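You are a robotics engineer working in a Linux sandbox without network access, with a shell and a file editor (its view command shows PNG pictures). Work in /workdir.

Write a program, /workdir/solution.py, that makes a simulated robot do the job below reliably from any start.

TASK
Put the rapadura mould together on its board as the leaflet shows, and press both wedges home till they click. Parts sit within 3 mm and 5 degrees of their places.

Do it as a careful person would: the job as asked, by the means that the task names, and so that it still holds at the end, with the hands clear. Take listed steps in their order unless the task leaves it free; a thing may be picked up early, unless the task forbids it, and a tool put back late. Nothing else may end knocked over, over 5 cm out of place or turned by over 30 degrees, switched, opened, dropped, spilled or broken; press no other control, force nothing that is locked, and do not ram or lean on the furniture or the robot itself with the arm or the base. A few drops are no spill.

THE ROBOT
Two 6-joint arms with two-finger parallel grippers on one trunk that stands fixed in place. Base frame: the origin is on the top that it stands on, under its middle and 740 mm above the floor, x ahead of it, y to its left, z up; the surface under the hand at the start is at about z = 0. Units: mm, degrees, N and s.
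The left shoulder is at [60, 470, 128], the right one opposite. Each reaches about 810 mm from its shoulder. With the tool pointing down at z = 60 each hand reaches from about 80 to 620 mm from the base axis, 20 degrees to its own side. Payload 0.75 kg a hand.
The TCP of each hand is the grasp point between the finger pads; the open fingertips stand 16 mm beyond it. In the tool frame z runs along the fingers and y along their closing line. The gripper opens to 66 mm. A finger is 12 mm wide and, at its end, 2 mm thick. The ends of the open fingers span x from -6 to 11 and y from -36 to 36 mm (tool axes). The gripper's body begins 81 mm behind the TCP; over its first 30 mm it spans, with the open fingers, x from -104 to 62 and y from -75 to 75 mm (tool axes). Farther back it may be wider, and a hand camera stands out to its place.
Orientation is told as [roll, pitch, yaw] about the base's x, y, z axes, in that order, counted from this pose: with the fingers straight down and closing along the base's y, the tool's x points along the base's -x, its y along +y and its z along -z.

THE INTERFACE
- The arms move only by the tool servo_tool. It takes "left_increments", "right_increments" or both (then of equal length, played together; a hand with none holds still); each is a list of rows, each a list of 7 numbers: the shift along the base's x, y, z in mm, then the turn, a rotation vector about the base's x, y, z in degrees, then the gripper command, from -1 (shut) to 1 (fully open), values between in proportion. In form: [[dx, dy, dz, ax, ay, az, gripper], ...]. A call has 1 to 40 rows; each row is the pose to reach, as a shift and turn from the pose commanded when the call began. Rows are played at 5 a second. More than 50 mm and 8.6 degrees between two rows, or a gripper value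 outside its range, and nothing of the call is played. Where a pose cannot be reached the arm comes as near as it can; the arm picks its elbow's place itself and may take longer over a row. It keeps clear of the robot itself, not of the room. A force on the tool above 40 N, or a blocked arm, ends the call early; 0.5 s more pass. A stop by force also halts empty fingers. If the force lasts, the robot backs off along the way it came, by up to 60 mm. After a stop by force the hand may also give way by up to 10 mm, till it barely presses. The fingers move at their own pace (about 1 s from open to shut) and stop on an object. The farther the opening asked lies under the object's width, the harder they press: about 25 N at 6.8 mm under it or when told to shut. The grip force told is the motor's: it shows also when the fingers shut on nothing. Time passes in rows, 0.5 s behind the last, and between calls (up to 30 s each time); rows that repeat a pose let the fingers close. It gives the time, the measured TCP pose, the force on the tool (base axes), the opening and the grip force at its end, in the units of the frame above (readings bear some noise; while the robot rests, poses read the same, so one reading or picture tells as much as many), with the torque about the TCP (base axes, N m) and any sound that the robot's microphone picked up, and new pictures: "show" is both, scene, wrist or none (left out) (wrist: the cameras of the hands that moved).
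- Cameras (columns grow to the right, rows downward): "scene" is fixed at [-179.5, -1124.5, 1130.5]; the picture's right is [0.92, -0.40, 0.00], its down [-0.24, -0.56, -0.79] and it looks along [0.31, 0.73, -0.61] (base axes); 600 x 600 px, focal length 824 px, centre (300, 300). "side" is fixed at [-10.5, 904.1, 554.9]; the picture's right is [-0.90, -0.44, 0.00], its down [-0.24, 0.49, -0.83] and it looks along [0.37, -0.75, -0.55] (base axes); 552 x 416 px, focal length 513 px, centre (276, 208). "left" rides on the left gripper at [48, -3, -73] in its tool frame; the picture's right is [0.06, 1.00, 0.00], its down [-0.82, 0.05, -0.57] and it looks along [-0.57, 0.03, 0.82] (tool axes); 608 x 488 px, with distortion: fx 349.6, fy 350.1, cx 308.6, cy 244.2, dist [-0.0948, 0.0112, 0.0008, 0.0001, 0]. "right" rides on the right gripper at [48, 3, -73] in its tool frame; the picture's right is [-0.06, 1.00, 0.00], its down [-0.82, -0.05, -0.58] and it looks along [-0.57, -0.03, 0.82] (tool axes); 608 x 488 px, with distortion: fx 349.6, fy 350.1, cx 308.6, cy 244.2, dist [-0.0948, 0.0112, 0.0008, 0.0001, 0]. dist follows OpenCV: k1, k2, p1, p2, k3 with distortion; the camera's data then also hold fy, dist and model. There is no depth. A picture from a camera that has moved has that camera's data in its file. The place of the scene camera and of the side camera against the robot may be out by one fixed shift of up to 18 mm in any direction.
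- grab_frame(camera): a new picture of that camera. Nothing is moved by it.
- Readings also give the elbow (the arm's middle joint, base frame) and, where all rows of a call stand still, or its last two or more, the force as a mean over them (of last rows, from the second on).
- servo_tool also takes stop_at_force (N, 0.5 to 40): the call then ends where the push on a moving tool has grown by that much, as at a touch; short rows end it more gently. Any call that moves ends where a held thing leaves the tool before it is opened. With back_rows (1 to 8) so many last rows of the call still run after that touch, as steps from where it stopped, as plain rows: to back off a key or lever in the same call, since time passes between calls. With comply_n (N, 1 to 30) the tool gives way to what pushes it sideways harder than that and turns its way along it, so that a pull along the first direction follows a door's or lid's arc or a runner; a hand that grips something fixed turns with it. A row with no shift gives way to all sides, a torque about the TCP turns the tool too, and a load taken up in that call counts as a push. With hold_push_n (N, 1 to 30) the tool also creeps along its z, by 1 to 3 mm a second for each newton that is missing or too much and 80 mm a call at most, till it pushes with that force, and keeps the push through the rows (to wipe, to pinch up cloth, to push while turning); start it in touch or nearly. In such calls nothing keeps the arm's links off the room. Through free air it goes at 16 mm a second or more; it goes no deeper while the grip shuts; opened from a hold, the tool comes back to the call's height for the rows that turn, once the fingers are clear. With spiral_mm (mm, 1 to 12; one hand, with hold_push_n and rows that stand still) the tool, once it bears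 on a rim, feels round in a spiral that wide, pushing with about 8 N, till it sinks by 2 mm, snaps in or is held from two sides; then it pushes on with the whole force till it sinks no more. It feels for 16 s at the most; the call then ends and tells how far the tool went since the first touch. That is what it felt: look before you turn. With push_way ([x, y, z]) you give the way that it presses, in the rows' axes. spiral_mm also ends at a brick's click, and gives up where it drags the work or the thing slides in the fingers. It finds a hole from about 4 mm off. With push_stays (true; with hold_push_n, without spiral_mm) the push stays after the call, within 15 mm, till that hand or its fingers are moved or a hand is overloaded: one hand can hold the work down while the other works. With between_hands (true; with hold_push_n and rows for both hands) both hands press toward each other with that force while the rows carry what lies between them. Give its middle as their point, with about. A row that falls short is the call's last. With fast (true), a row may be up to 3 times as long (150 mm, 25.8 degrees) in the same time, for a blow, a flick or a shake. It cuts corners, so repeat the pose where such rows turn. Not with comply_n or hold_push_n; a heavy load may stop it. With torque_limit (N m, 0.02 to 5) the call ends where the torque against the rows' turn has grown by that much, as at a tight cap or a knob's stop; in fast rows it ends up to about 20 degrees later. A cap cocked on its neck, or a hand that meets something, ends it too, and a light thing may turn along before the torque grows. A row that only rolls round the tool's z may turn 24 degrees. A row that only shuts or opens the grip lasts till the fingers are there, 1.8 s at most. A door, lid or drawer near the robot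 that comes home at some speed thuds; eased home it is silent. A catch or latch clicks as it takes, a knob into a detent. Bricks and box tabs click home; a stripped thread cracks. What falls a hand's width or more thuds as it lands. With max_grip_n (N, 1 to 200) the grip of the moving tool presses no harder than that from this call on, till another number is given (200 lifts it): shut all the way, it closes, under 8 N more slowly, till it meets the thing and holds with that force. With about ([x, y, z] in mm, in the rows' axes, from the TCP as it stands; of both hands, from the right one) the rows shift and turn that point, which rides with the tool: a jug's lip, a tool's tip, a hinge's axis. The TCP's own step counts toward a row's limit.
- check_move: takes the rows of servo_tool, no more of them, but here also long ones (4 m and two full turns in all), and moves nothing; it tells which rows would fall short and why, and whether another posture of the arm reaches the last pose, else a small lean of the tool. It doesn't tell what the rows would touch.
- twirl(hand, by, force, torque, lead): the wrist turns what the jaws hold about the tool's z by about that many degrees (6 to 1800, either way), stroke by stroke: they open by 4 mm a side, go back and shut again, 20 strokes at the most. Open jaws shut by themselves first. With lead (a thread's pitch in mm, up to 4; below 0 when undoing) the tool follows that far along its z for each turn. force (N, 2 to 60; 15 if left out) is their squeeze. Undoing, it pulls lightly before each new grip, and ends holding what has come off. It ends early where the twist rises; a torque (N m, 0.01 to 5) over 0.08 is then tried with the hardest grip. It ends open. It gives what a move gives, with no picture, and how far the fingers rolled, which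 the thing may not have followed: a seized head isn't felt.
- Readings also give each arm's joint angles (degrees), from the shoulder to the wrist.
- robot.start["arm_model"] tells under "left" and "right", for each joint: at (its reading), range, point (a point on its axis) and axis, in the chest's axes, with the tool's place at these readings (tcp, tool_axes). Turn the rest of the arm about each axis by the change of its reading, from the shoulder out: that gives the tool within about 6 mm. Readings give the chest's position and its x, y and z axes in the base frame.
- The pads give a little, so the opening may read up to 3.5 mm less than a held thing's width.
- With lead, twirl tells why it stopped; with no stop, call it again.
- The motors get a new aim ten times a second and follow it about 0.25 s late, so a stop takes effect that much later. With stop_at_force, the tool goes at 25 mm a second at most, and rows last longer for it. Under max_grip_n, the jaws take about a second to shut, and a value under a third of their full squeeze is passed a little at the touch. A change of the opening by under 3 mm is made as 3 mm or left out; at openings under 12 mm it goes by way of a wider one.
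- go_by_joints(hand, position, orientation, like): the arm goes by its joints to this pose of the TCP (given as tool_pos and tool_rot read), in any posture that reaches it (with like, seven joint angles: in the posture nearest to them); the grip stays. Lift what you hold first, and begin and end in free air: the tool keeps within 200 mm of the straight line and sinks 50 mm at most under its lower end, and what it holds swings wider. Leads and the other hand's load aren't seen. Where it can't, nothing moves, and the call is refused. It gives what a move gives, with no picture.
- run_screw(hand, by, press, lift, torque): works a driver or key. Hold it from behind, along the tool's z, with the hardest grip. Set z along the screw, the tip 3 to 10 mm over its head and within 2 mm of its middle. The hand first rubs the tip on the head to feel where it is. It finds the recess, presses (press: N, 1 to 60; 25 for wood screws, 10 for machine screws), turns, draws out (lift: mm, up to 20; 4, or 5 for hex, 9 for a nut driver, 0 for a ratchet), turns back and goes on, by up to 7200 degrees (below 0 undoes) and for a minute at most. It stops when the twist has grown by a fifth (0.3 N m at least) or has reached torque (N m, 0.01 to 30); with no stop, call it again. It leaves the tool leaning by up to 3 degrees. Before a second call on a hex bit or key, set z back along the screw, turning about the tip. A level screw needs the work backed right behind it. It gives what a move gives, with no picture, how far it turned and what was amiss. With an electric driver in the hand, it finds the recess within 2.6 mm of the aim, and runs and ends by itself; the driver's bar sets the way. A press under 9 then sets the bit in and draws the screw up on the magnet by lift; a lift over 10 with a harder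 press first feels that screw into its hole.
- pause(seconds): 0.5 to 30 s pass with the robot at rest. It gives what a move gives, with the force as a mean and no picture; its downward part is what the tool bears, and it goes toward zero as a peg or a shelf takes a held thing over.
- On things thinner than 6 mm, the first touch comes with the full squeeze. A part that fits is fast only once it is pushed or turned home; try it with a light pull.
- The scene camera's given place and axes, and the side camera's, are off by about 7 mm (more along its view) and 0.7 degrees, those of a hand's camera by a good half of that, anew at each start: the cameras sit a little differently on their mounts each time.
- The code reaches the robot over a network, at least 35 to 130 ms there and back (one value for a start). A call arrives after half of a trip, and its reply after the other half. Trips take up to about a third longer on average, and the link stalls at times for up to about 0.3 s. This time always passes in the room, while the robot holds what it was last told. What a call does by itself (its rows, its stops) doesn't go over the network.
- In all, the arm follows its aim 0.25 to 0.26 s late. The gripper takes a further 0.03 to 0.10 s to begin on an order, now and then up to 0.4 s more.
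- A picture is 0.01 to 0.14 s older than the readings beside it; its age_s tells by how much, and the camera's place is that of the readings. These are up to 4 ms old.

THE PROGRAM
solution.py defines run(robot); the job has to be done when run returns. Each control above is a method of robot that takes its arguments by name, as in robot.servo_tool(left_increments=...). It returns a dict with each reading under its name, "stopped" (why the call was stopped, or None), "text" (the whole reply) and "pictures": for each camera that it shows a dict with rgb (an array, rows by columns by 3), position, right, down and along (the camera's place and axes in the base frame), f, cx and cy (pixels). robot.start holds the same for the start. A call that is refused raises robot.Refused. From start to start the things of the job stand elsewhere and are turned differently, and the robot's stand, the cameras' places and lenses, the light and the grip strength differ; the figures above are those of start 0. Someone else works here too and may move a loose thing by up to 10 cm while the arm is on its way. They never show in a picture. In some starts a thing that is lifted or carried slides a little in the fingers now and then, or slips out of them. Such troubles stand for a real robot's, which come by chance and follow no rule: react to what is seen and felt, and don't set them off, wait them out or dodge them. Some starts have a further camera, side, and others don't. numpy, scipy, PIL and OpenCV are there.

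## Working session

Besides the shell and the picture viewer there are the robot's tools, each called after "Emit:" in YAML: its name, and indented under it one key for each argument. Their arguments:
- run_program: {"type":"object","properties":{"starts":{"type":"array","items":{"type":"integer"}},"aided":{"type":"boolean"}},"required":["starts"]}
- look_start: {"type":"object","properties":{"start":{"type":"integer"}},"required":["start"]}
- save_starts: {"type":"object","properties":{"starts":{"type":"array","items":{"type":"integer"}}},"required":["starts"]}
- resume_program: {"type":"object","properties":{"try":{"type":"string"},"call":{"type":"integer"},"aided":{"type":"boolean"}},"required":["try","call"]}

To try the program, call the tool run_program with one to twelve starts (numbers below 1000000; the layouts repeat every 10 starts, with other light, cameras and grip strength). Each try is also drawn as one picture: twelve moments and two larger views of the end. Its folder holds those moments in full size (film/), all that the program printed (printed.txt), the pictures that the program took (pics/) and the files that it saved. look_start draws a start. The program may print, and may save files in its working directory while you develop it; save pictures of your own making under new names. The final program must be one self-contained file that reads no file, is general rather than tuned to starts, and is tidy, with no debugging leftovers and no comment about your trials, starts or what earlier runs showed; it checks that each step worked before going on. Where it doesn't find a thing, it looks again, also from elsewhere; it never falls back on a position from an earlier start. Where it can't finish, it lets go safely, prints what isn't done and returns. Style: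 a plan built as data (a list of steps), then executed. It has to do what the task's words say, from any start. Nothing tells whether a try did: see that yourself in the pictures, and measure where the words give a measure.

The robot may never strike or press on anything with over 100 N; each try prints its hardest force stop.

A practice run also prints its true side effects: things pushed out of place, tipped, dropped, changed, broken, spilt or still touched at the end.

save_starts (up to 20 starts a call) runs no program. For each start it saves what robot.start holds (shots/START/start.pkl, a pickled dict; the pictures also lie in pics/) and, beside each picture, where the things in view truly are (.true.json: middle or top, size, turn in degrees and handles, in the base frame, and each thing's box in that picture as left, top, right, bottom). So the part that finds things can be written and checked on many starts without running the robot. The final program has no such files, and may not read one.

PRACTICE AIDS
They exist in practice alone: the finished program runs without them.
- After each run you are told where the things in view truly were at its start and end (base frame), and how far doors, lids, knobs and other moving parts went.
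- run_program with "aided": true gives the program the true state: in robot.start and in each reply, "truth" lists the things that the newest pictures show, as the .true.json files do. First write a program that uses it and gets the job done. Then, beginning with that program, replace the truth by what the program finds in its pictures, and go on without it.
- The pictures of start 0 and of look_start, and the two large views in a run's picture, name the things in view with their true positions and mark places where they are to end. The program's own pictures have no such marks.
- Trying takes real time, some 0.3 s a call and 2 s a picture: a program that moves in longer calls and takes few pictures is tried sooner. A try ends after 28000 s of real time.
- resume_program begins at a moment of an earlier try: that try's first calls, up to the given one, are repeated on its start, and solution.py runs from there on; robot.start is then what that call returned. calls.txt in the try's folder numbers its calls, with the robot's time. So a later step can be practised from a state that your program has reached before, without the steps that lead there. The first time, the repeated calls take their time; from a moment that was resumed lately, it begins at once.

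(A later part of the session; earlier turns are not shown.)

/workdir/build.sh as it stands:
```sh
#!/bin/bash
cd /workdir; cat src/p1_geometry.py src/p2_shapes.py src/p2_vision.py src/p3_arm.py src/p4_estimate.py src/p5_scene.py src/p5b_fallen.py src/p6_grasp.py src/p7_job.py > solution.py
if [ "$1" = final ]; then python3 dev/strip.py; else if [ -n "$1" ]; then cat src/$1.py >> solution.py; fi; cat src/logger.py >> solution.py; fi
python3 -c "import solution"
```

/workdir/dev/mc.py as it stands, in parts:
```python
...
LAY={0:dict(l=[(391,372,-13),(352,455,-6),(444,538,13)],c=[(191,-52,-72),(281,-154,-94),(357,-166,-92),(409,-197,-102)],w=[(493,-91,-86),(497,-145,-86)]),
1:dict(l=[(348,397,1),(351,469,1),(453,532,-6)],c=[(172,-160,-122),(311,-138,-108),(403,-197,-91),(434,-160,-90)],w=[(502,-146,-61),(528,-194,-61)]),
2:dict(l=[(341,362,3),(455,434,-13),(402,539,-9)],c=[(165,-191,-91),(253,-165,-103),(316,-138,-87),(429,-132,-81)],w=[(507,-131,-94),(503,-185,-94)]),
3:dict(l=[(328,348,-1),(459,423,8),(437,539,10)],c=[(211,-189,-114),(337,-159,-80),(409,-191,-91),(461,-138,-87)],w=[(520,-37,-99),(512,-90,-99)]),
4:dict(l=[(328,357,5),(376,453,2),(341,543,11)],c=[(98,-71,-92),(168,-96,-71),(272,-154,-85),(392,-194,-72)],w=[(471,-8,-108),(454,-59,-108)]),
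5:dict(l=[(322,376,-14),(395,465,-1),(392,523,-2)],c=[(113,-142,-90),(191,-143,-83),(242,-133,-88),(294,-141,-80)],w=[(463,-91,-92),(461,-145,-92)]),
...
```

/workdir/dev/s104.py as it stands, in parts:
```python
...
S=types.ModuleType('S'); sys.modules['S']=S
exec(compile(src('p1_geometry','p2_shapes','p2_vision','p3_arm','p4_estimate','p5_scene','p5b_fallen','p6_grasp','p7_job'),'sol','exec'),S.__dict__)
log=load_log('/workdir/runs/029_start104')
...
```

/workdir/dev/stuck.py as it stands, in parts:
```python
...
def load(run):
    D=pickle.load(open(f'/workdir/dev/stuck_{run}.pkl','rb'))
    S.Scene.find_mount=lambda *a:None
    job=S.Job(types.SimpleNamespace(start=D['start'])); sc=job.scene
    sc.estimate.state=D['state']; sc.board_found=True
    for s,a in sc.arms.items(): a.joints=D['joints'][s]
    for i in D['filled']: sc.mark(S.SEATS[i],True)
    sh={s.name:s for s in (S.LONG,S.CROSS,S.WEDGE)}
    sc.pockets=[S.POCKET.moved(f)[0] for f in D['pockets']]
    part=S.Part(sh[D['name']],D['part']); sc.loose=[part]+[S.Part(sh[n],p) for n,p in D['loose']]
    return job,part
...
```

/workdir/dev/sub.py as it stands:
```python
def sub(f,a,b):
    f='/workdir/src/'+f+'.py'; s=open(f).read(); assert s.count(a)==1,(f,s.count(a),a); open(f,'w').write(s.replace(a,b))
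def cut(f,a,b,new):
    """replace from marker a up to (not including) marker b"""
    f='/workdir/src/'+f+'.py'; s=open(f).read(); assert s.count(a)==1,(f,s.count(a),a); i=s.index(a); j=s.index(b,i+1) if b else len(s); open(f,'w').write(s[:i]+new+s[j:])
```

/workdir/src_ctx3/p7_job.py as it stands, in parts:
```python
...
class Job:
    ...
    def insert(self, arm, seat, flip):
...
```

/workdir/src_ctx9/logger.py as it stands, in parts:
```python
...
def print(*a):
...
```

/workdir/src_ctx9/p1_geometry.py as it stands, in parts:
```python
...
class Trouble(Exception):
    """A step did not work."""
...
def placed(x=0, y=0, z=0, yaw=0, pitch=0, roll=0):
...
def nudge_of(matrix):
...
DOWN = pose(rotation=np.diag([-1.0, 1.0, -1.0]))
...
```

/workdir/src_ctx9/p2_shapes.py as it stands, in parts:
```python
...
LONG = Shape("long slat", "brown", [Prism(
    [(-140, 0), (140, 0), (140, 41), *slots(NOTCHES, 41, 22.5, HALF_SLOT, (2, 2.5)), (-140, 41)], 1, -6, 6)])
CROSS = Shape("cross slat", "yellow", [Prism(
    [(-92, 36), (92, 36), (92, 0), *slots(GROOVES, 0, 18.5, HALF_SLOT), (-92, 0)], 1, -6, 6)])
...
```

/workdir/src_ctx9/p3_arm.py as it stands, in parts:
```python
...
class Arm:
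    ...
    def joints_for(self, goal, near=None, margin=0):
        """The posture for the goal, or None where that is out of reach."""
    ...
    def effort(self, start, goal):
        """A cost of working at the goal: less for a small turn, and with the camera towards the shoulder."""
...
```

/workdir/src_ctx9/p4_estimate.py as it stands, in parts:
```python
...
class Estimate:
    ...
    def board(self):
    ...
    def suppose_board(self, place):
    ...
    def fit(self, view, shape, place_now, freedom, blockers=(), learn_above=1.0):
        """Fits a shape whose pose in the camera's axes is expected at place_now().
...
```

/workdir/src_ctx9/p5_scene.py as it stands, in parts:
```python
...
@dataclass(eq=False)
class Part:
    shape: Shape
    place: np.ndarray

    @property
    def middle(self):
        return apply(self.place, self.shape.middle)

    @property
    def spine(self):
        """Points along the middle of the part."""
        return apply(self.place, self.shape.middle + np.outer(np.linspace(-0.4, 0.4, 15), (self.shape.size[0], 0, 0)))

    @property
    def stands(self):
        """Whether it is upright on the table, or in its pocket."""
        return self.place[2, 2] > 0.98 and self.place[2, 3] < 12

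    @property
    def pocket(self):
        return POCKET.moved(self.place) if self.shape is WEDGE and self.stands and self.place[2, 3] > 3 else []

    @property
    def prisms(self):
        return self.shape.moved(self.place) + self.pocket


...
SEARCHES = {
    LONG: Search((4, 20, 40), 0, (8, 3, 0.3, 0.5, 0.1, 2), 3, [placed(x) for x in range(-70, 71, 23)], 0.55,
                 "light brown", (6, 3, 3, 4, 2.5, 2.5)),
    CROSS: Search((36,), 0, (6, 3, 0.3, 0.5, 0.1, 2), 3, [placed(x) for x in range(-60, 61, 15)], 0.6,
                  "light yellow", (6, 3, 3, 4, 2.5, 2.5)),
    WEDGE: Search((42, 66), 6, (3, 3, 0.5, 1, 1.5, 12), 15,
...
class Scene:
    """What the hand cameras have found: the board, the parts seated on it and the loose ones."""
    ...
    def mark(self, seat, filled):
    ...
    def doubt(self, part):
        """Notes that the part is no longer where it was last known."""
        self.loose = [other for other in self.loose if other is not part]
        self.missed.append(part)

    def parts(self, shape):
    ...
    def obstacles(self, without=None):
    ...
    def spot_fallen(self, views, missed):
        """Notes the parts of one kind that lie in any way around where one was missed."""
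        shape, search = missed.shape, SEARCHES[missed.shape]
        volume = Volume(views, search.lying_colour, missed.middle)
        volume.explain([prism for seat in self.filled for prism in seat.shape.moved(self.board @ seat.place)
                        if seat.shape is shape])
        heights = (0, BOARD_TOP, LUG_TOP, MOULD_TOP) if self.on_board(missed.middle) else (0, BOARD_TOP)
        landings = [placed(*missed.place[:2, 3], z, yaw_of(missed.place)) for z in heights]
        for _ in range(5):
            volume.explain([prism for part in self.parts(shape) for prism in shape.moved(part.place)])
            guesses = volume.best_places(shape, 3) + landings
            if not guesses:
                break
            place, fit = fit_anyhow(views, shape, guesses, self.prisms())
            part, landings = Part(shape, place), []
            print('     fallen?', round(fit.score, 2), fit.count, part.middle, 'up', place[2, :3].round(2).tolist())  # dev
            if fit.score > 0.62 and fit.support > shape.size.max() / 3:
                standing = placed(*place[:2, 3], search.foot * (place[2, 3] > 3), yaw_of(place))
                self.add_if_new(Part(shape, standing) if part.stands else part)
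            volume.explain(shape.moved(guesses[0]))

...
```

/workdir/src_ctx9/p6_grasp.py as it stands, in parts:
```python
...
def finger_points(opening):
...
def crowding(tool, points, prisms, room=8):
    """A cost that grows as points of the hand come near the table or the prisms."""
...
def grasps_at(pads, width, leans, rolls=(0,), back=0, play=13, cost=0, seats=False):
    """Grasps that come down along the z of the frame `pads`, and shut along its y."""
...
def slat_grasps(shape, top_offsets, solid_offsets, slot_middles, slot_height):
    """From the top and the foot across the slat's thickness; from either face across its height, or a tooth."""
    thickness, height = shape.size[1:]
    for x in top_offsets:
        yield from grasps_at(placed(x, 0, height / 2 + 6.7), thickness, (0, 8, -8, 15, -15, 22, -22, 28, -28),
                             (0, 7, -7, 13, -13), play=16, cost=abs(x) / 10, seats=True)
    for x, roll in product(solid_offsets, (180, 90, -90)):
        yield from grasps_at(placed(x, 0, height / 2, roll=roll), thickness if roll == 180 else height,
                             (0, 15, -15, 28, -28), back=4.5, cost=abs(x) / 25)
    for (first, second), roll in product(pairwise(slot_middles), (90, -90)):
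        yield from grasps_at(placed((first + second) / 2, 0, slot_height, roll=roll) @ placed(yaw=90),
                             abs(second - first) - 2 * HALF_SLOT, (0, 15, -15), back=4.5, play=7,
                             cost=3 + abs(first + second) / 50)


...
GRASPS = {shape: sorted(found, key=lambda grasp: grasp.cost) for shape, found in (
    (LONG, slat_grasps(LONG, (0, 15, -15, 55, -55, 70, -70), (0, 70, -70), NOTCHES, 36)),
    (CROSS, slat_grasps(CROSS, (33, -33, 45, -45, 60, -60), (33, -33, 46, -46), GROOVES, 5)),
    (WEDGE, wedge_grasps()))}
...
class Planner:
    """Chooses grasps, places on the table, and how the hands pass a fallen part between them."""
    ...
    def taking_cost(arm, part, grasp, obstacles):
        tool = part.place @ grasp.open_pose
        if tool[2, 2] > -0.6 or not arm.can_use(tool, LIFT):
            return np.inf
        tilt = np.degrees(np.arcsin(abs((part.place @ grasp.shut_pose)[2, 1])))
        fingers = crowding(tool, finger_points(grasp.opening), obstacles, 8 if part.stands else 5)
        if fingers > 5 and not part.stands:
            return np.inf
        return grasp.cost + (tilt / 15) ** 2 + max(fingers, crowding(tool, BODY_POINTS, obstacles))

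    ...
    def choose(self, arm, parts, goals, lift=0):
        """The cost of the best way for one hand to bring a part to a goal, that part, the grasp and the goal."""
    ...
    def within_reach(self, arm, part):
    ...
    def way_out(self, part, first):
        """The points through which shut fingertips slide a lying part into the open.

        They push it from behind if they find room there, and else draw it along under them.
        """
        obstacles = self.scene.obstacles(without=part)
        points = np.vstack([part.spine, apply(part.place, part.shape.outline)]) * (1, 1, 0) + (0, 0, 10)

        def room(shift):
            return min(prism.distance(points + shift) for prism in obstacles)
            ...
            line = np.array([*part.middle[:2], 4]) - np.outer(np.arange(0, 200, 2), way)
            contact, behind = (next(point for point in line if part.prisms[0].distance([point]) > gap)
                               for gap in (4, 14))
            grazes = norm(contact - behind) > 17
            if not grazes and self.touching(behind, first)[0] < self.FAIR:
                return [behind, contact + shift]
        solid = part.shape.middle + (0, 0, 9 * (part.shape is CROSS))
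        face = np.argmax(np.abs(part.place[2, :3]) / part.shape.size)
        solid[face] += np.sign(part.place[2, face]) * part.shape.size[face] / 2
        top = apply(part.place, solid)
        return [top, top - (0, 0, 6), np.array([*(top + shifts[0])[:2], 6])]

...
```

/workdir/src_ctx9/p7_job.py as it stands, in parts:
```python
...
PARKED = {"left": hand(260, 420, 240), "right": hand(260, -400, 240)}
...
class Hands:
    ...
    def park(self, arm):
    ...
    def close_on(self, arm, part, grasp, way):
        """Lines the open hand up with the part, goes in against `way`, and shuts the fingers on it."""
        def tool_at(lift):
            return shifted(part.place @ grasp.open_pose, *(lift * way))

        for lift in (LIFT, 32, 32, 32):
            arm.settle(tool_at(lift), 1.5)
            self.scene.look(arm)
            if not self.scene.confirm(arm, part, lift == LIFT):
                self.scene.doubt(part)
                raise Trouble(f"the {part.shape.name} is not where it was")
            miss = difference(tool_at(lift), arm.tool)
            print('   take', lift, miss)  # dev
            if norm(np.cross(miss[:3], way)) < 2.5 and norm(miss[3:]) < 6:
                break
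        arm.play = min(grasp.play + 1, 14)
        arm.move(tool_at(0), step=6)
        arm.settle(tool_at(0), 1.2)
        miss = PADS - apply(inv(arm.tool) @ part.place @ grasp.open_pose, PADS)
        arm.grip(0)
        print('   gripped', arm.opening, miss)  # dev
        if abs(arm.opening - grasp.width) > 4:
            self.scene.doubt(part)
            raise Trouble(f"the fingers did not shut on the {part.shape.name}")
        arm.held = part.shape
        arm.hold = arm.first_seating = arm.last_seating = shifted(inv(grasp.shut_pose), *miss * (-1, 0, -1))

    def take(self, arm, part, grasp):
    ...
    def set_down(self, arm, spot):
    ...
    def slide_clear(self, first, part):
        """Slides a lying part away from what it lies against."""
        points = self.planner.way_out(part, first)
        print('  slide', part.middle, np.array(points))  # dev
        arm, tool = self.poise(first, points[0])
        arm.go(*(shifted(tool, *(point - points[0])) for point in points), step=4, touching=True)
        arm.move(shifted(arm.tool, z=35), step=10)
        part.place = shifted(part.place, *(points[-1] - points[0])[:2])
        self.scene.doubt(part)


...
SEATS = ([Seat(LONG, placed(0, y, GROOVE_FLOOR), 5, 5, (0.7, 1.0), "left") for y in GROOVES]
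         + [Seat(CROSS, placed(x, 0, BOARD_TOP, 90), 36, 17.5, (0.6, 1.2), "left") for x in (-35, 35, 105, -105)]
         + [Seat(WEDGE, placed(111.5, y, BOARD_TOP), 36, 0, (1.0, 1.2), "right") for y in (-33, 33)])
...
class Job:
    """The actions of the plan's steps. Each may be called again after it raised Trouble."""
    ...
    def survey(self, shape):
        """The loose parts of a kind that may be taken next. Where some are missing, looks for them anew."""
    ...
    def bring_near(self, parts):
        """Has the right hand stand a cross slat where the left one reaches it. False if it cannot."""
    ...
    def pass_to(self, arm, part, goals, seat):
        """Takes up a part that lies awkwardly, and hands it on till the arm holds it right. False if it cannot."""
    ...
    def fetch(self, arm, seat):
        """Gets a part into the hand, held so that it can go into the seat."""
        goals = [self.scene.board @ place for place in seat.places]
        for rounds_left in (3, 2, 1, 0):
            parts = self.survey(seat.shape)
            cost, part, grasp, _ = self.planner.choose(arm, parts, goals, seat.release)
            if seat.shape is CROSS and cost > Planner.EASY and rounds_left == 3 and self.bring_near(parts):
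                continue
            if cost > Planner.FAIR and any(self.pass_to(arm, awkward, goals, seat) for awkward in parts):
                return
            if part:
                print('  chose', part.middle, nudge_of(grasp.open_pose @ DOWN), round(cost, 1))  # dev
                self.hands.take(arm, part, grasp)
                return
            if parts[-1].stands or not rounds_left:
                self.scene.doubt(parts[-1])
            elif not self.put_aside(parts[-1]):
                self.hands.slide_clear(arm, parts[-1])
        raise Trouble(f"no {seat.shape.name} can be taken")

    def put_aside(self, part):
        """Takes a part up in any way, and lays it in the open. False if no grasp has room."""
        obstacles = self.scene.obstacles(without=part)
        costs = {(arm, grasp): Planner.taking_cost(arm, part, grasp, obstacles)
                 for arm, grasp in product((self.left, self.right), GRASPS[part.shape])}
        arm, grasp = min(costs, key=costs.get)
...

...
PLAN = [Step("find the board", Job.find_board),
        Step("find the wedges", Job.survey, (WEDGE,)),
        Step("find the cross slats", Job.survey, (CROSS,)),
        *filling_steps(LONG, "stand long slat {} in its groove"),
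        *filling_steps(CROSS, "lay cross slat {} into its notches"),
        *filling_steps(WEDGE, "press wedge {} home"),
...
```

```bash
cd /workdir; cat > /tmp/e1.py <<'EOF'
import sys; sys.path.insert(0,'/workdir/dev')
from sub import *
sub('p5_scene','''class Part:
    shape: Shape
    place: np.ndarray
''','''class Part:
    """A part at its place. `tries` counts how often it was reached for, or searched for, there."""
    shape: Shape
    place: np.ndarray
    tries: int = 0
''')
sub('p5_scene','''        self.loose = [other for other in self.loose if other is not part]
        self.missed.append(part)
''','''        self.loose = [other for other in self.loose if other is not part]
        self.missed.append(Part(part.shape, part.place))
''')
sub('p5_scene','''        """Notes the parts of one kind that lie in any way around where one was missed."""
        shape, search = missed.shape, SEARCHES[missed.shape]
''','''        """Notes the parts of one kind that lie in any way around where one was missed. Each search asks for less."""
        shape, search, least_score = missed.shape, SEARCHES[missed.shape], max(0.62 - 0.04 * missed.tries, 0.55)
        missed.tries += 1
''')
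sub('p5_scene','if fit.score > 0.62 and fit.support','if fit.score > least_score and fit.support')
sub('p6_grasp','''    for x, roll in product(solid_offsets, (180, 90, -90)):
''','''    for x in solid_offsets:
        yield from grasps_at(placed(x, 0, height - 5), thickness, (0, 15, -15), back=4.5, play=10, cost=6 + abs(x) / 5)
    for x, roll in product(solid_offsets, (180, 90, -90)):
''')
sub('p6_grasp','''    """From the top and the foot across the slat's thickness; from either face across its height, or a tooth."""
''','''    """Across the slat's thickness: deep from the top, by the top edge alone, or from the foot.

    From either face: across its height, or across a tooth.
    """
''')
sub('p6_grasp','''        fingers = crowding(tool, finger_points(grasp.opening), obstacles, 8 if part.stands else 5)
        if fingers > 5 and not part.stands:
            return np.inf
''','''        room = 8 if part.stands else 5
        fingers = crowding(tool, finger_points(grasp.opening + 4 * part.tries), obstacles, room)
        if fingers > (room - 0.5) ** 2 / 4:
            return np.inf
''')
sub('p7_job','''        arm.play = min(grasp.play + 1, 14)
''','''        arm.play = min(grasp.play + 1, 14)
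        part.tries += 1
''')
cut('p7_job','''        goals = [self.scene.board @ place for place in seat.places]
        for rounds_left''','''    def put_aside''','''        goals, may_bring_near = [self.scene.board @ place for place in seat.places], seat.shape is CROSS
        for rounds_left in (3, 2, 1, 0):
            parts = self.survey(seat.shape)
            cost, part, grasp, _ = self.planner.choose(arm, parts, goals, seat.release)
            if may_bring_near and cost > Planner.EASY and self.bring_near(parts):
                may_bring_near = False
                continue
            if cost > Planner.FAIR and any(self.pass_to(arm, awkward, goals, seat) for awkward in parts
                                           if not (awkward.stands and self.planner.within_reach(arm, awkward))):
                return
            if part:
                print('  chose', part.middle, nudge_of(grasp.open_pose @ DOWN), round(cost, 1))  # dev
                self.hands.take(arm, part, grasp)
                return
            if parts[-1].pocket or not rounds_left:
                self.scene.doubt(parts[-1])
            elif not self.put_aside(parts[-1]):
                self.hands.slide_clear(arm, parts[-1])
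        raise Trouble(f"no {seat.shape.name} can be taken")

''')
EOF
python3 /tmp/e1.py; ./build.sh; cat dev/s104.py; grep -n "doubt\|missed" src/*.py | grep -v "^src/x_"
```

```text
from lib import *
import types
S=types.ModuleType('S'); sys.modules['S']=S
exec(compile(src('p1_geometry','p2_shapes','p2_vision','p3_arm','p4_estimate','p5_scene','p5b_fallen','p6_grasp','p7_job'),'sol','exec'),S.__dict__)
log=load_log('/workdir/runs/029_start104')
def make(lying=True,roll=90):
    S.Scene.find_mount=lambda *a:None
    job=S.Job(types.SimpleNamespace(start=log[0][2])); sc=job.scene
    sc.estimate.suppose_board(S.placed(320,150,0,-90)); sc.board_found=True
    for s,a in sc.arms.items(): a.joints=a.joints_for(S.PARKED[s])
    for i in range(4): sc.mark(S.SEATS[i],True)
    sc.loose=[S.Part(S.WEDGE,S.placed(471,-8,6,-108)@S.placed(-10.6)),S.Part(S.WEDGE,S.placed(454,-59,6,-108)@S.placed(-10.6)),
              S.Part(S.CROSS,S.placed(98,-71,0,88)),S.Part(S.CROSS,S.placed(168,-96,0,109))]
    if lying: sc.loose.append(S.Part(S.CROSS,S.placed(290,-57,6,-4,0,roll)@S.placed(0,0,-18)))
    return job
if __name__=='__main__':
  for lying,roll in ((False,0),(True,90),(True,-90)):
    job=make(lying,roll); sc=job.scene; P=job.planner; seat=S.SEATS[4]; goals=[sc.board@p for p in seat.places]
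    parts=sc.parts(S.CROSS); print('--- lying',lying,roll)
    c=P.choose(job.left,parts,goals,seat.release); print('left',c[0])
    for part in parts:
        spots=P.free_spots(S.CROSS,S.WITHIN_BOTH_REACHES,part)
        c=P.choose(job.right,[part],spots); print(' part',part.middle,'spot',spots[0][:3,3],S.yaw_of(spots[0]),'cost',c[0],'reach',P.within_reach(job.left,S.Part(S.CROSS,spots[0])))
        t=time.time(); h,g=P.relay(job.left,part,goals,seat.release); print('   relay',h and h.side,len(g),round(time.time()-t,1))
        obstacles=sc.obstacles(without=part)
        print('   aside',min(P.taking_cost(a,part,g,obstacles) for a in sc.arms.values() for g in S.GRASPS[S.CROSS]))
src/p5_scene.py:94:        self.mould, self.filled, self.loose, self.missed, self.pockets = BOARD, [], [], [], []
src/p5_scene.py:120:    def doubt(self, part):
src/p5_scene.py:123:        self.missed.append(Part(part.shape, part.place))
src/p5_scene.py:250:    def spot_fallen(self, views, missed):
src/p5_scene.py:251:        """Notes the parts of one kind that lie in any way around where one was missed. Each search asks for less."""
src/p5_scene.py:252:        shape, search, least_score = missed.shape, SEARCHES[missed.shape], max(0.62 - 0.04 * missed.tries, 0.55)
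src/p5_scene.py:253:        missed.tries += 1
src/p5_scene.py:254:        volume = Volume(views, search.lying_colour, missed.middle)
src/p5_scene.py:257:        heights = (0, BOARD_TOP, LUG_TOP, MOULD_TOP) if self.on_board(missed.middle) else (0, BOARD_TOP)
src/p5_scene.py:258:        landings = [placed(*missed.place[:2, 3], z, yaw_of(missed.place)) for z in heights]
src/p5_scene.py:273:        """Measures a part from near, the first time with wider doubts. False where it is not there any more.
src/p7_job.py:57:                self.scene.doubt(part)
src/p7_job.py:71:            self.scene.doubt(part)
src/p7_job.py:163:        self.scene.doubt(part)
src/p7_job.py:303:    def search_around(self, missed):
src/p7_job.py:304:        """Looks from several sides at where a part was missed."""
src/p7_job.py:305:        point, views = np.array([*missed.middle[:2], 30]), []
src/p7_job.py:312:            self.scene.spot_fallen(views, missed)
src/p7_job.py:320:            for missed in reversed(scene.missed):
src/p7_job.py:321:                if missed.shape is shape and len(scene.parts(shape)) < wanted:
src/p7_job.py:322:                    self.search_around(missed)
src/p7_job.py:336:            scene.missed = [missed for missed in scene.missed if missed.shape is not shape]
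src/p7_job.py:382:                self.scene.doubt(parts[-1])
src/p7_job.py:431:                scene.doubt(part)
src/p7_job.py:443:            scene.missed.append(Part(seat.shape, scene.board @ seat.place))
src/p7_job.py:455:                self.scene.doubt(self.hands.set_down(arm, self.planner.resting_place(arm)))
src/p7_job.py:460:                self.scene.doubt(arm.lost)
src/p7_job.py:470:                scene.missed.append(Part(other.shape, scene.board @ other.place))
```

```bash
cd /workdir; for d in runs/02[0-9]_start* runs/030_start*; do [ -f $d/out.txt ] && grep -H "chose" $d/out.txt | awk '{c=$NF; if (c>11) print}' ; done | cut -c1-170 | head -50
```

```text
runs/020_start69/out.txt:372   chose [551.8 -63.   37. ] [14.1  0.  53.   0.  40.   0. ] 16.3
runs/023_start79/out.txt:412   chose [551.8 -63.   37. ] [14.1  0.  53.   0.  40.   0. ] 15.8
runs/025_start9/out.txt:509   chose [553.5 -61.4  37. ] [14.1  0.  53.   0.  40.   0. ] 25.5
runs/027_start24/out.txt:484   chose [384.  -47.6  26.6] [14.1  0.  53.   0.  40.   0. ] 22.4
runs/027_start9/out.txt:517   chose [553.2 -62.8  37. ] [14.1  0.  53.   0.  40.   0. ] 21.8
runs/030_start102/out.txt:431   chose [ 161.1 -189.2   18. ] [50.2 -2.  32.4 12.9 14.9 -1.7] 19.9
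runs/030_start109/out.txt:474   chose [551.7 -62.9  37. ] [14.1  0.  53.   0.  40.   0. ] 20.5
```

```bash
cd /workdir/dev; cat > s106.py <<'EOF'
from mc import *
def job_for(k,longs,nfilled=0):
    S.Scene.find_mount=lambda *a:None
    job=S.Job(types.SimpleNamespace(start=log[0][2])); sc=job.scene
    bx=370 if k in (0,1,3) else 320
    sc.estimate.suppose_board(S.placed(bx,150,0,-90)); sc.board_found=True
    for s,a in sc.arms.items(): a.joints=a.joints_for(S.PARKED[s])
    L=LAY[k]
    sc.loose=[S.Part(S.LONG,S.placed(x,y,0,w)) for x,y,w in longs]+[S.Part(S.CROSS,S.placed(x,y,0,w)) for x,y,w in L['c']]+[S.Part(S.WEDGE,S.placed(x,y,6,w)@S.placed(-10.6)) for x,y,w in L['w']]
    for i in range(nfilled): sc.mark(S.SEATS[i],True)
    return job
for y in (352,348,346,344,342,340,336,332):
  for tries in (0,1):
    job=job_for(3,[(328,y,-1 if y>335 else 0)],2); sc=job.scene; seat=S.SEATS[2]; part=sc.parts(S.LONG)[0]; part.tries=tries
    goals=[sc.board@p for p in seat.places]
    c,p,g,_=job.planner.choose(job.left,[part],goals,seat.release)
    ob=sc.obstacles(without=part)
    costs={(a.side,g):S.Planner.taking_cost(a,part,g,ob) for a in sc.arms.values() for g in S.GRASPS[S.LONG]}
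    k=min(costs,key=costs.get)
    print(y,tries,'choose',round(c,1),g and (g.roll,g.open_pose[:3,3].round().tolist()),'aside',round(costs[k],1),k[0],k[1].play,k[1].roll,k[1].open_pose[:3,3].round().tolist())
EOF
python3 s106.py | grep -v "^  "
```

```text
352 0 choose 2.3 (0, [-3.0, 0.0, 36.0]) aside 1.6 left 16 0 [-3.0, 0.0, 36.0]
352 1 choose 5.6 (0, [-3.0, 0.0, 36.0]) aside 5.0 left 16 0 [-3.0, 0.0, 36.0]
348 0 choose 10.3 (0, [-3.0, 0.0, 36.0]) aside 6.0 left 10 0 [3.0, 0.0, 50.0]
348 1 choose 12.2 (0, [-3.0, 0.0, 36.0]) aside 6.0 left 10 0 [3.0, 0.0, 50.0]
346 0 choose 12.2 (0, [-3.0, 0.0, 36.0]) aside 6.0 left 10 0 [3.0, 0.0, 50.0]
346 1 choose 25.8 (0, [-77.0, 0.0, 34.0]) aside 6.6 left 10 0 [-3.0, 0.0, 50.0]
344 0 choose 25.8 (0, [-77.0, 0.0, 34.0]) aside 6.6 left 10 0 [-3.0, 0.0, 50.0]
344 1 choose 80 None aside 8.8 left 10 0 [-3.0, 0.0, 50.0]
342 0 choose 80 None aside 8.8 left 10 0 [-3.0, 0.0, 50.0]
342 1 choose 80 None aside 11.9 left 10 0 [-3.0, 0.0, 50.0]
340 0 choose 80 None aside 11.9 left 10 0 [-3.0, 0.0, 50.0]
340 1 choose 80 None aside 13.6 left 10 0 [3.0, 0.0, 50.0]
336 0 choose 80 None aside 13.6 left 10 0 [3.0, 0.0, 50.0]
336 1 choose 80 None aside 13.6 left 10 0 [3.0, 0.0, 50.0]
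332 0 choose 80 None aside 13.6 left 10 0 [3.0, 0.0, 50.0]
332 1 choose 80 None aside 13.6 left 10 0 [3.0, 0.0, 50.0]
```

```bash
cd /workdir; cat > /tmp/e2.py <<'EOF'
import sys; sys.path.insert(0,'/workdir/dev')
from sub import *
sub('p6_grasp','''        solid[face] += np.sign(part.place[2, face]) * part.shape.size[face] / 2
''','''        solid[face] = (part.shape.high if part.place[2, face] > 0 else part.shape.low)[face]
''')
sub('p6_grasp','slide a lying part into the open','slide a part into the open')
sub('p7_job','"""Slides a lying part away from what it lies against."""','"""Slides a part away from what hems it in."""')
EOF
python3 /tmp/e2.py
cat > src/x_near.py <<'EOF'

_fill=Job.fill; _state={}
_run0=run
def run(robot):
    rng=np.random.default_rng(int(abs(robot.start['pictures']['left']['rgb'].astype(int).sum())))
    _state.update(rng=rng,todo={2,6})
    _run0(robot)
def fill(self,seat):
    n=len(self.scene.filled); sc=self.scene; rng=_state['rng']
    if n in _state['todo']:
        _state['todo'].discard(n)
        part=self.survey(seat.shape)[0]; arm=self.left if seat.shape is LONG else self.right
        gap=rng.uniform(4,12); bx,by=sc.board[:2,3]
        spot=placed(bx+rng.uniform(-25,25),by+(181+gap)*(1 if seat.shape is LONG else -1),0 if seat.shape is LONG else 7,rng.normal()*1)
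        ob=sc.obstacles(without=part)
        cands=[(Planner.taking_cost(arm,part,g,ob)+arm.effort(part.place@g.open_pose,s@g.shut_pose),i,g,s) for i,g in enumerate(GRASPS[seat.shape]) if g.play==10 for s in (spot,spot@placed(yaw=180))]
        c,_,g,s=min(cands,key=lambda c:c[:2]); print('  harness near',gap,c)
        if c<80:
            self.hands.take(arm,part,g); p=self.hands.set_down(arm,s); sc.doubt(p); self.hands.park(arm)
    return _fill(self,seat)
for _s in PLAN:
    if _s.action is _fill: _s.action=fill
EOF
./build.sh x_near
```

```text
(no output)
```

Emit:
run_program:
  starts: [100,101,102,103,105,106]
  aided: true

```text
start 100: the program ran to its end; ended at 683 s after 414 calls; force stops 0; side effects: none; picture: runs/031_start100/film.png
truly, at the start (base frame, mm): long slat middle [391.0, 372.0, 21.0], turned -13.0 degrees; long slat middle [352.0, 455.0, 21.0], turned -6.0 degrees; long slat middle [444.0, 538.0, 21.0], turned 13.0 degrees; cross slat middle [191.0, -52.0, 18.0], turned -72.0 degrees; cross slat middle [281.0, -154.0, 18.0], turned -94.0 degrees; cross slat middle [357.0, -166.0, 18.0], turned -92.0 degrees; cross slat middle [409.0, -197.0, 18.0], turned -102.0 degrees; wedge middle [493.0, -91.0, 37.0], turned -86.0 degrees; wedge middle [497.0, -145.0, 37.0], turned -86.0 degrees; wedge holder middle [495.0, -112.0, 11.0], turned -86.0 degrees; leaflet middle [687.0, 148.0, 133.0], turned -86.0 degrees
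truly, at the end (base frame, mm): long slat middle [436.0, 151.0, 46.0], turned -90.0 degrees; long slat middle [370.0, 151.0, 46.0], turned -90.0 degrees; long slat middle [304.0, 151.0, 46.0], turned -90.0 degrees; cross slat middle [369.0, 256.0, 48.0], turned 0.0 degrees; cross slat middle [369.0, 186.0, 48.0], turned 180.0 degrees; cross slat middle [369.0, 116.0, 48.0], turned 0.0 degrees; cross slat middle [369.0, 45.0, 48.0], turned -180.0 degrees; wedge middle [337.0, 27.0, 61.0], turned -90.0 degrees; wedge middle [403.0, 27.0, 61.0], turned -90.0 degrees; wedge holder middle [495.0, -113.0, 11.0], turned -86.0 degrees
413 clear the hands
414 The mould is together, and both wedges have clicked.

start 101: the program ran to its end; ended at 889 s after 516 calls; force stops 0; side effects: none; picture: runs/031_start101/film.png
truly, at the start (base frame, mm): long slat middle [348.0, 397.0, 21.0], turned 1.0 degrees; long slat middle [351.0, 469.0, 21.0], turned 1.0 degrees; long slat middle [453.0, 532.0, 21.0], turned -6.0 degrees; cross slat middle [172.0, -160.0, 18.0], turned -122.0 degrees; cross slat middle [311.0, -138.0, 18.0], turned -108.0 degrees; cross slat middle [403.0, -197.0, 18.0], turned -91.0 degrees; cross slat middle [434.0, -160.0, 18.0], turned -90.0 degrees; wedge middle [502.0, -146.0, 37.0], turned -61.0 degrees; wedge middle [528.0, -194.0, 37.0], turned -61.0 degrees; wedge holder middle [512.0, -165.0, 11.0], turned -61.0 degrees; leaflet middle [665.0, 135.0, 133.0], turned -87.0 degrees
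truly, at the end (base frame, mm): long slat middle [369.0, 151.0, 46.0], turned 90.0 degrees; long slat middle [303.0, 151.0, 46.0], turned 90.0 degrees; long slat middle [436.0, 151.0, 46.0], turned -90.0 degrees; cross slat middle [369.0, 185.0, 48.0], turned 180.0 degrees; cross slat middle [369.0, 116.0, 48.0], turned -180.0 degrees; cross slat middle [369.0, 46.0, 48.0], turned 0.0 degrees; cross slat middle [370.0, 256.0, 48.0], turned 0.0 degrees; wedge middle [403.0, 27.0, 61.0], turned -90.0 degrees; wedge middle [337.0, 27.0, 61.0], turned -90.0 degrees; wedge holder middle [512.0, -165.0, 11.0], turned -61.0 degrees
515 clear the hands
516 The mould is together, and both wedges have clicked.

start 102: the program ran to its end; ended at 740 s after 448 calls; force stops 0; side effects: none; picture: runs/031_start102/film.png
truly, at the start (base frame, mm): long slat middle [341.0, 362.0, 21.0], turned 3.0 degrees; long slat middle [455.0, 434.0, 21.0], turned -13.0 degrees; long slat middle [402.0, 539.0, 21.0], turned -9.0 degrees; cross slat middle [165.0, -191.0, 18.0], turned -91.0 degrees; cross slat middle [253.0, -165.0, 18.0], turned -103.0 degrees; cross slat middle [316.0, -138.0, 18.0], turned -87.0 degrees; cross slat middle [429.0, -132.0, 18.0], turned -81.0 degrees; wedge middle [507.0, -131.0, 37.0], turned -94.0 degrees; wedge middle [503.0, -185.0, 37.0], turned -94.0 degrees; leaflet middle [620.0, 141.0, 133.0], turned -93.0 degrees; wedge holder middle [505.0, -153.0, 11.0], turned -94.0 degrees
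truly, at the end (base frame, mm): long slat middle [254.0, 151.0, 46.0], turned -90.0 degrees; long slat middle [386.0, 150.0, 46.0], turned -90.0 degrees; long slat middle [320.0, 151.0, 46.0], turned -90.0 degrees; cross slat middle [320.0, 256.0, 48.0], turned 180.0 degrees; cross slat middle [320.0, 116.0, 48.0], turned 180.0 degrees; cross slat middle [320.0, 186.0, 48.0], turned 180.0 degrees; cross slat middle [320.0, 46.0, 48.0], turned 0.0 degrees; wedge middle [353.0, 27.0, 61.0], turned -90.0 degrees; wedge middle [287.0, 27.0, 61.0], turned -90.0 degrees; wedge holder middle [505.0, -153.0, 11.0], turned -94.0 degrees; rapadura block middle [658.0, -385.0, 51.0], turned -82.0 degrees
447 clear the hands
448 The mould is together, and both wedges have clicked.

start 103: the program ran to its end; ended at 759 s after 482 calls; force stops 0; side effects: none; picture: runs/031_start103/film.png
truly, at the start (base frame, mm): long slat middle [328.0, 348.0, 21.0], turned -1.0 degrees; long slat middle [459.0, 423.0, 21.0], turned 8.0 degrees; long slat middle [437.0, 539.0, 21.0], turned 10.0 degrees; cross slat middle [211.0, -189.0, 18.0], turned -114.0 degrees; cross slat middle [337.0, -159.0, 18.0], turned -80.0 degrees; cross slat middle [409.0, -191.0, 18.0], turned -91.0 degrees; cross slat middle [461.0, -138.0, 18.0], turned -87.0 degrees; wedge middle [520.0, -37.0, 37.0], turned -99.0 degrees; wedge middle [512.0, -90.0, 37.0], turned -99.0 degrees; wedge holder middle [517.0, -58.0, 11.0], turned -99.0 degrees; leaflet middle [694.0, 76.0, 133.0], turned -95.0 degrees
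truly, at the end (base frame, mm): long slat middle [303.0, 151.0, 46.0], turned -90.0 degrees; long slat middle [435.0, 150.0, 46.0], turned -90.0 degrees; long slat middle [369.0, 150.0, 46.0], turned -90.0 degrees; cross slat middle [369.0, 115.0, 48.0], turned 180.0 degrees; cross slat middle [369.0, 185.0, 48.0], turned 0.0 degrees; cross slat middle [369.0, 256.0, 48.0], turned 0.0 degrees; cross slat middle [369.0, 46.0, 48.0], turned 0.0 degrees; wedge middle [403.0, 27.0, 61.0], turned -90.0 degrees; wedge middle [337.0, 27.0, 61.0], turned -90.0 degrees
481 clear the hands
482 The mould is together, and both wedges have clicked.

start 105: the program ran to its end; ended at 607 s after 380 calls; force stops 0; side effects: none; picture: runs/031_start105/film.png
truly, at the start (base frame, mm): long slat middle [322.0, 376.0, 21.0], turned -14.0 degrees; long slat middle [395.0, 465.0, 21.0], turned -1.0 degrees; long slat middle [392.0, 523.0, 21.0], turned -2.0 degrees; cross slat middle [113.0, -142.0, 18.0], turned -90.0 degrees; cross slat middle [191.0, -143.0, 18.0], turned -83.0 degrees; cross slat middle [242.0, -133.0, 18.0], turned -88.0 degrees; cross slat middle [294.0, -141.0, 18.0], turned -80.0 degrees; wedge middle [463.0, -91.0, 37.0], turned -92.0 degrees; wedge middle [461.0, -145.0, 37.0], turned -92.0 degrees; wedge holder middle [463.0, -113.0, 11.0], turned -92.0 degrees; leaflet middle [657.0, 151.0, 133.0], turned -92.0 degrees
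truly, at the end (base frame, mm): long slat middle [385.0, 151.0, 46.0], turned -90.0 degrees; long slat middle [253.0, 151.0, 46.0], turned -90.0 degrees; long slat middle [319.0, 151.0, 46.0], turned -90.0 degrees; cross slat middle [320.0, 256.0, 48.0], turned 0.0 degrees; cross slat middle [319.0, 45.0, 48.0], turned 0.0 degrees; cross slat middle [319.0, 185.0, 48.0], turned 180.0 degrees; cross slat middle [319.0, 115.0, 48.0], turned 0.0 degrees; wedge middle [287.0, 27.0, 61.0], turned -90.0 degrees; wedge middle [353.0, 27.0, 61.0], turned -90.0 degrees; wedge holder middle [463.0, -113.0, 11.0], turned -92.0 degrees; rapadura block middle [658.0, -385.0, 51.0], turned -82.0 degrees
379 clear the hands
380 The mould is together, and both wedges have clicked.

start 106: the program ran to its end; ended at 812 s after 479 calls; force stops 0; side effects: none; picture: runs/031_start106/film.png
truly, at the start (base frame, mm): long slat middle [354.0, 375.0, 21.0], turned 3.0 degrees; long slat middle [374.0, 442.0, 21.0], turned -1.0 degrees; long slat middle [358.0, 521.0, 21.0], turned -13.0 degrees; cross slat middle [131.0, -106.0, 18.0], turned -128.0 degrees; cross slat middle [225.0, -160.0, 18.0], turned -95.0 degrees; cross slat middle [440.0, -170.0, 18.0], turned -85.0 degrees; cross slat middle [281.0, -155.0, 18.0], turned -87.0 degrees; wedge middle [555.0, -104.0, 37.0], turned -126.0 degrees; wedge middle [524.0, -148.0, 37.0], turned -126.0 degrees; wedge holder middle [543.0, -122.0, 11.0], turned -126.0 degrees; leaflet middle [637.0, 172.0, 133.0], turned -94.0 degrees
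truly, at the end (base frame, mm): long slat middle [320.0, 150.0, 46.0], turned 90.0 degrees; long slat middle [253.0, 150.0, 46.0], turned -90.0 degrees; long slat middle [385.0, 150.0, 46.0], turned -90.0 degrees; cross slat middle [319.0, 46.0, 48.0], turned 0.0 degrees; cross slat middle [319.0, 186.0, 48.0], turned -180.0 degrees; cross slat middle [319.0, 255.0, 48.0], turned 0.0 degrees; cross slat middle [319.0, 116.0, 48.0], turned 180.0 degrees; wedge middle [353.0, 27.0, 61.0], turned -90.0 degrees; wedge middle [287.0, 27.0, 61.0], turned -90.0 degrees; rapadura block middle [658.0, -385.0, 51.0], turned -82.0 degrees
478 clear the hands
479 The mould is together, and both wedges have clicked.
```

```bash
cd /workdir; for d in runs/031_start*; do echo == $d; grep -E "harness|TROUBLE|relay|fallen\?|slide |aside|settle|!!" $d/out.txt | grep -v "snap\|click" | cut -c1-200; done
```

```text
== runs/031_start100
 75   harness near 7.487431829210283 6.15653192856843
102      fallen? 0.76 931 [350.5 337.3  21. ] up [-0.0, 0.0, 1.0]
102   aside left [350.4 337.4  20.5] 14
267   harness near 5.339568245816646 13.358803100244579
277    !! stopped in row 4 (right hand): the held thing left the tool; the commanded pose is now the measured one None 0.0 [200.9 -85.4  64.5]
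278 lay cross slat 4 into its notches: TROUBLE the cross slat has slipped out of the fingers
312      fallen? 0.77 579 [189.4 -52.2  18.1] up [-0.0, 0.0, 1.0]
== runs/031_start101
 76   harness near 8.914535171378414 6.084139364492624
104      fallen? 0.79 850 [358.6 344.2  20.8] up [-0.0, -0.0, 1.0]
104   aside left [358.5 344.2  20.5] 11
194    settle 6.095747207594449 [ 1.7 -0.9  5.6 -0.6 -0.6  0.1] [ 1.3 -1.8  2.5]
290   harness near 6.4316798941060265 13.413993146808982
324      fallen? 0.84 475 [376.3 -33.2  17.7] up [0.0, -0.01, 1.0]
324   slide [376.2 -33.   18. ] [[376.2 -33.   36. ]
348      fallen? 0.8 625 [372.1 -40.8   5.9] up [-0.0, 1.0, -0.02]
348   slide [372.1 -40.8   5.9] [[372.2 -49.9  11.7]
368      fallen? 0.81 772 [370.6 -48.8   5.9] up [-0.0, 1.0, -0.02]
368   relay left [370.6 -48.8   5.9] [([-33.0, 14.0, 8.0], [0.0, -1.0, -0.0]), ([36.0, -14.0, 18.0], [0.0, 1.0, -0.0]), ([-36.0, 0.0, 34.0], [0.0, 0.0, -1.0])]
== runs/031_start102
 68   harness near 9.766180797673165 6.10791864407418
 96      fallen? 0.73 851 [335.3 341.4  20.6] up [-0.0, -0.0, 1.0]
 96   aside left [335.2 341.3  20.5] 10
264   harness near 11.744824149909945 13.469583166750727
279    !! stopped in row 5 (right hand): the held thing left the tool; the commanded pose is now the measured one None 0.0 [334.8 -39.   66.6]
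280 lay cross slat 4 into its notches: TROUBLE the cross slat has slipped out of the fingers
313      fallen? 0.77 617 [295.5 -41.6  17.9] up [-0.0, 0.01, 1.0]
313   aside right [295.5 -41.5  18. ] 17
== runs/031_start103
 73   harness near 8.169998370748587 6.08547310355366
104      fallen? 0.77 852 [378.5 336.4  20.8] up [-0.0, -0.0, 1.0]
104   aside left [378.4 336.4  20.5] 13
259    settle 5.23856286413935 [ 0.8  0.  -5.2 -0.1 -0.1  0.2] [-0.5  2.1 -3.4]
293   harness near 9.160742986731087 13.406579994161586
332      fallen? 0.86 501 [378.4 -41.8  17.9] up [-0.0, 0.01, 1.0]
332   aside right [378.4 -41.6  18. ] 23
== runs/031_start105
 71   harness near 4.543821400961954 6.134270210526513
 98      fallen? 0.77 847 [310.9 333.9  20.8] up [-0.0, -0.0, 1.0]
 98   aside left [310.8 333.9  20.5] 14
272   harness near 9.92897511622991 inf
== runs/031_start106
 78   harness near 8.627574386718567 6.148054232477545
 85    !! stopped in row 4 (left hand): the held thing left the tool; the commanded pose is now the measured one None 0.0 [370.1 444.8  69. ]
 86 stand long slat 3 in its groove: TROUBLE the long slat has slipped out of the fingers
112      fallen? 0.68 936 [365.3 445.7  22.1] up [-0.0, 0.01, 1.0]
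264   harness near 10.464650907205991 13.47249899566238
300      fallen? 0.83 561 [304.8 -37.6  18.1] up [0.0, -0.01, 1.0]
300   aside right [304.8 -37.5  18. ] 23
327    !! stopped in row 4 (right hand): the held thing left the tool; the commanded pose is now the measured one None 0.0 [ 336.3 -298.6   54.7]
328 lay cross slat 4 into its notches: TROUBLE the cross slat has slipped out of the fingers
358      fallen? 0.79 549 [ 304.  -299.9   19.4] up [-0.0, 0.01, 1.0]
```

```bash
cd /workdir; python3 - <<'EOF'
import sys; sys.path.insert(0,'/workdir/dev')
from sub import *
sub('p6_grasp','back=4.5, play=10, cost=6 + abs(x) / 5)','back=4.5, play=10, cost=12 + abs(x) / 5)')
EOF
cd dev; (timeout 560 python3 mc.py CROSS 0 400 | grep -v "^  " > /tmp/mc_c.txt &  timeout 560 python3 mc.py LONG 0 400 | grep -v "^  " > /tmp/mc_l.txt; wait); cat /tmp/mc_c.txt /tmp/mc_l.txt | cut -c1-250
```

```text
64 [ 96. -37.   6.] ['SLIDE2', ([96.0, -37.0, 6.0], -96)]
79 [ 87. -69.   6.] ['SLIDE2', ([87.0, -69.0, 6.0], -75)]
144 [ 66. -72.   6.] ['take', '|', 'take', 'down', 'take', '|', 'take', 'down', 'take', '|', 'SLIDE2', ([66.0, -72.0, 6.0], -93)]
Counter({True: 210, 'tooth': 15, False: 3}) 215
Counter({True: 384, 'tooth': 19}) 384
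```

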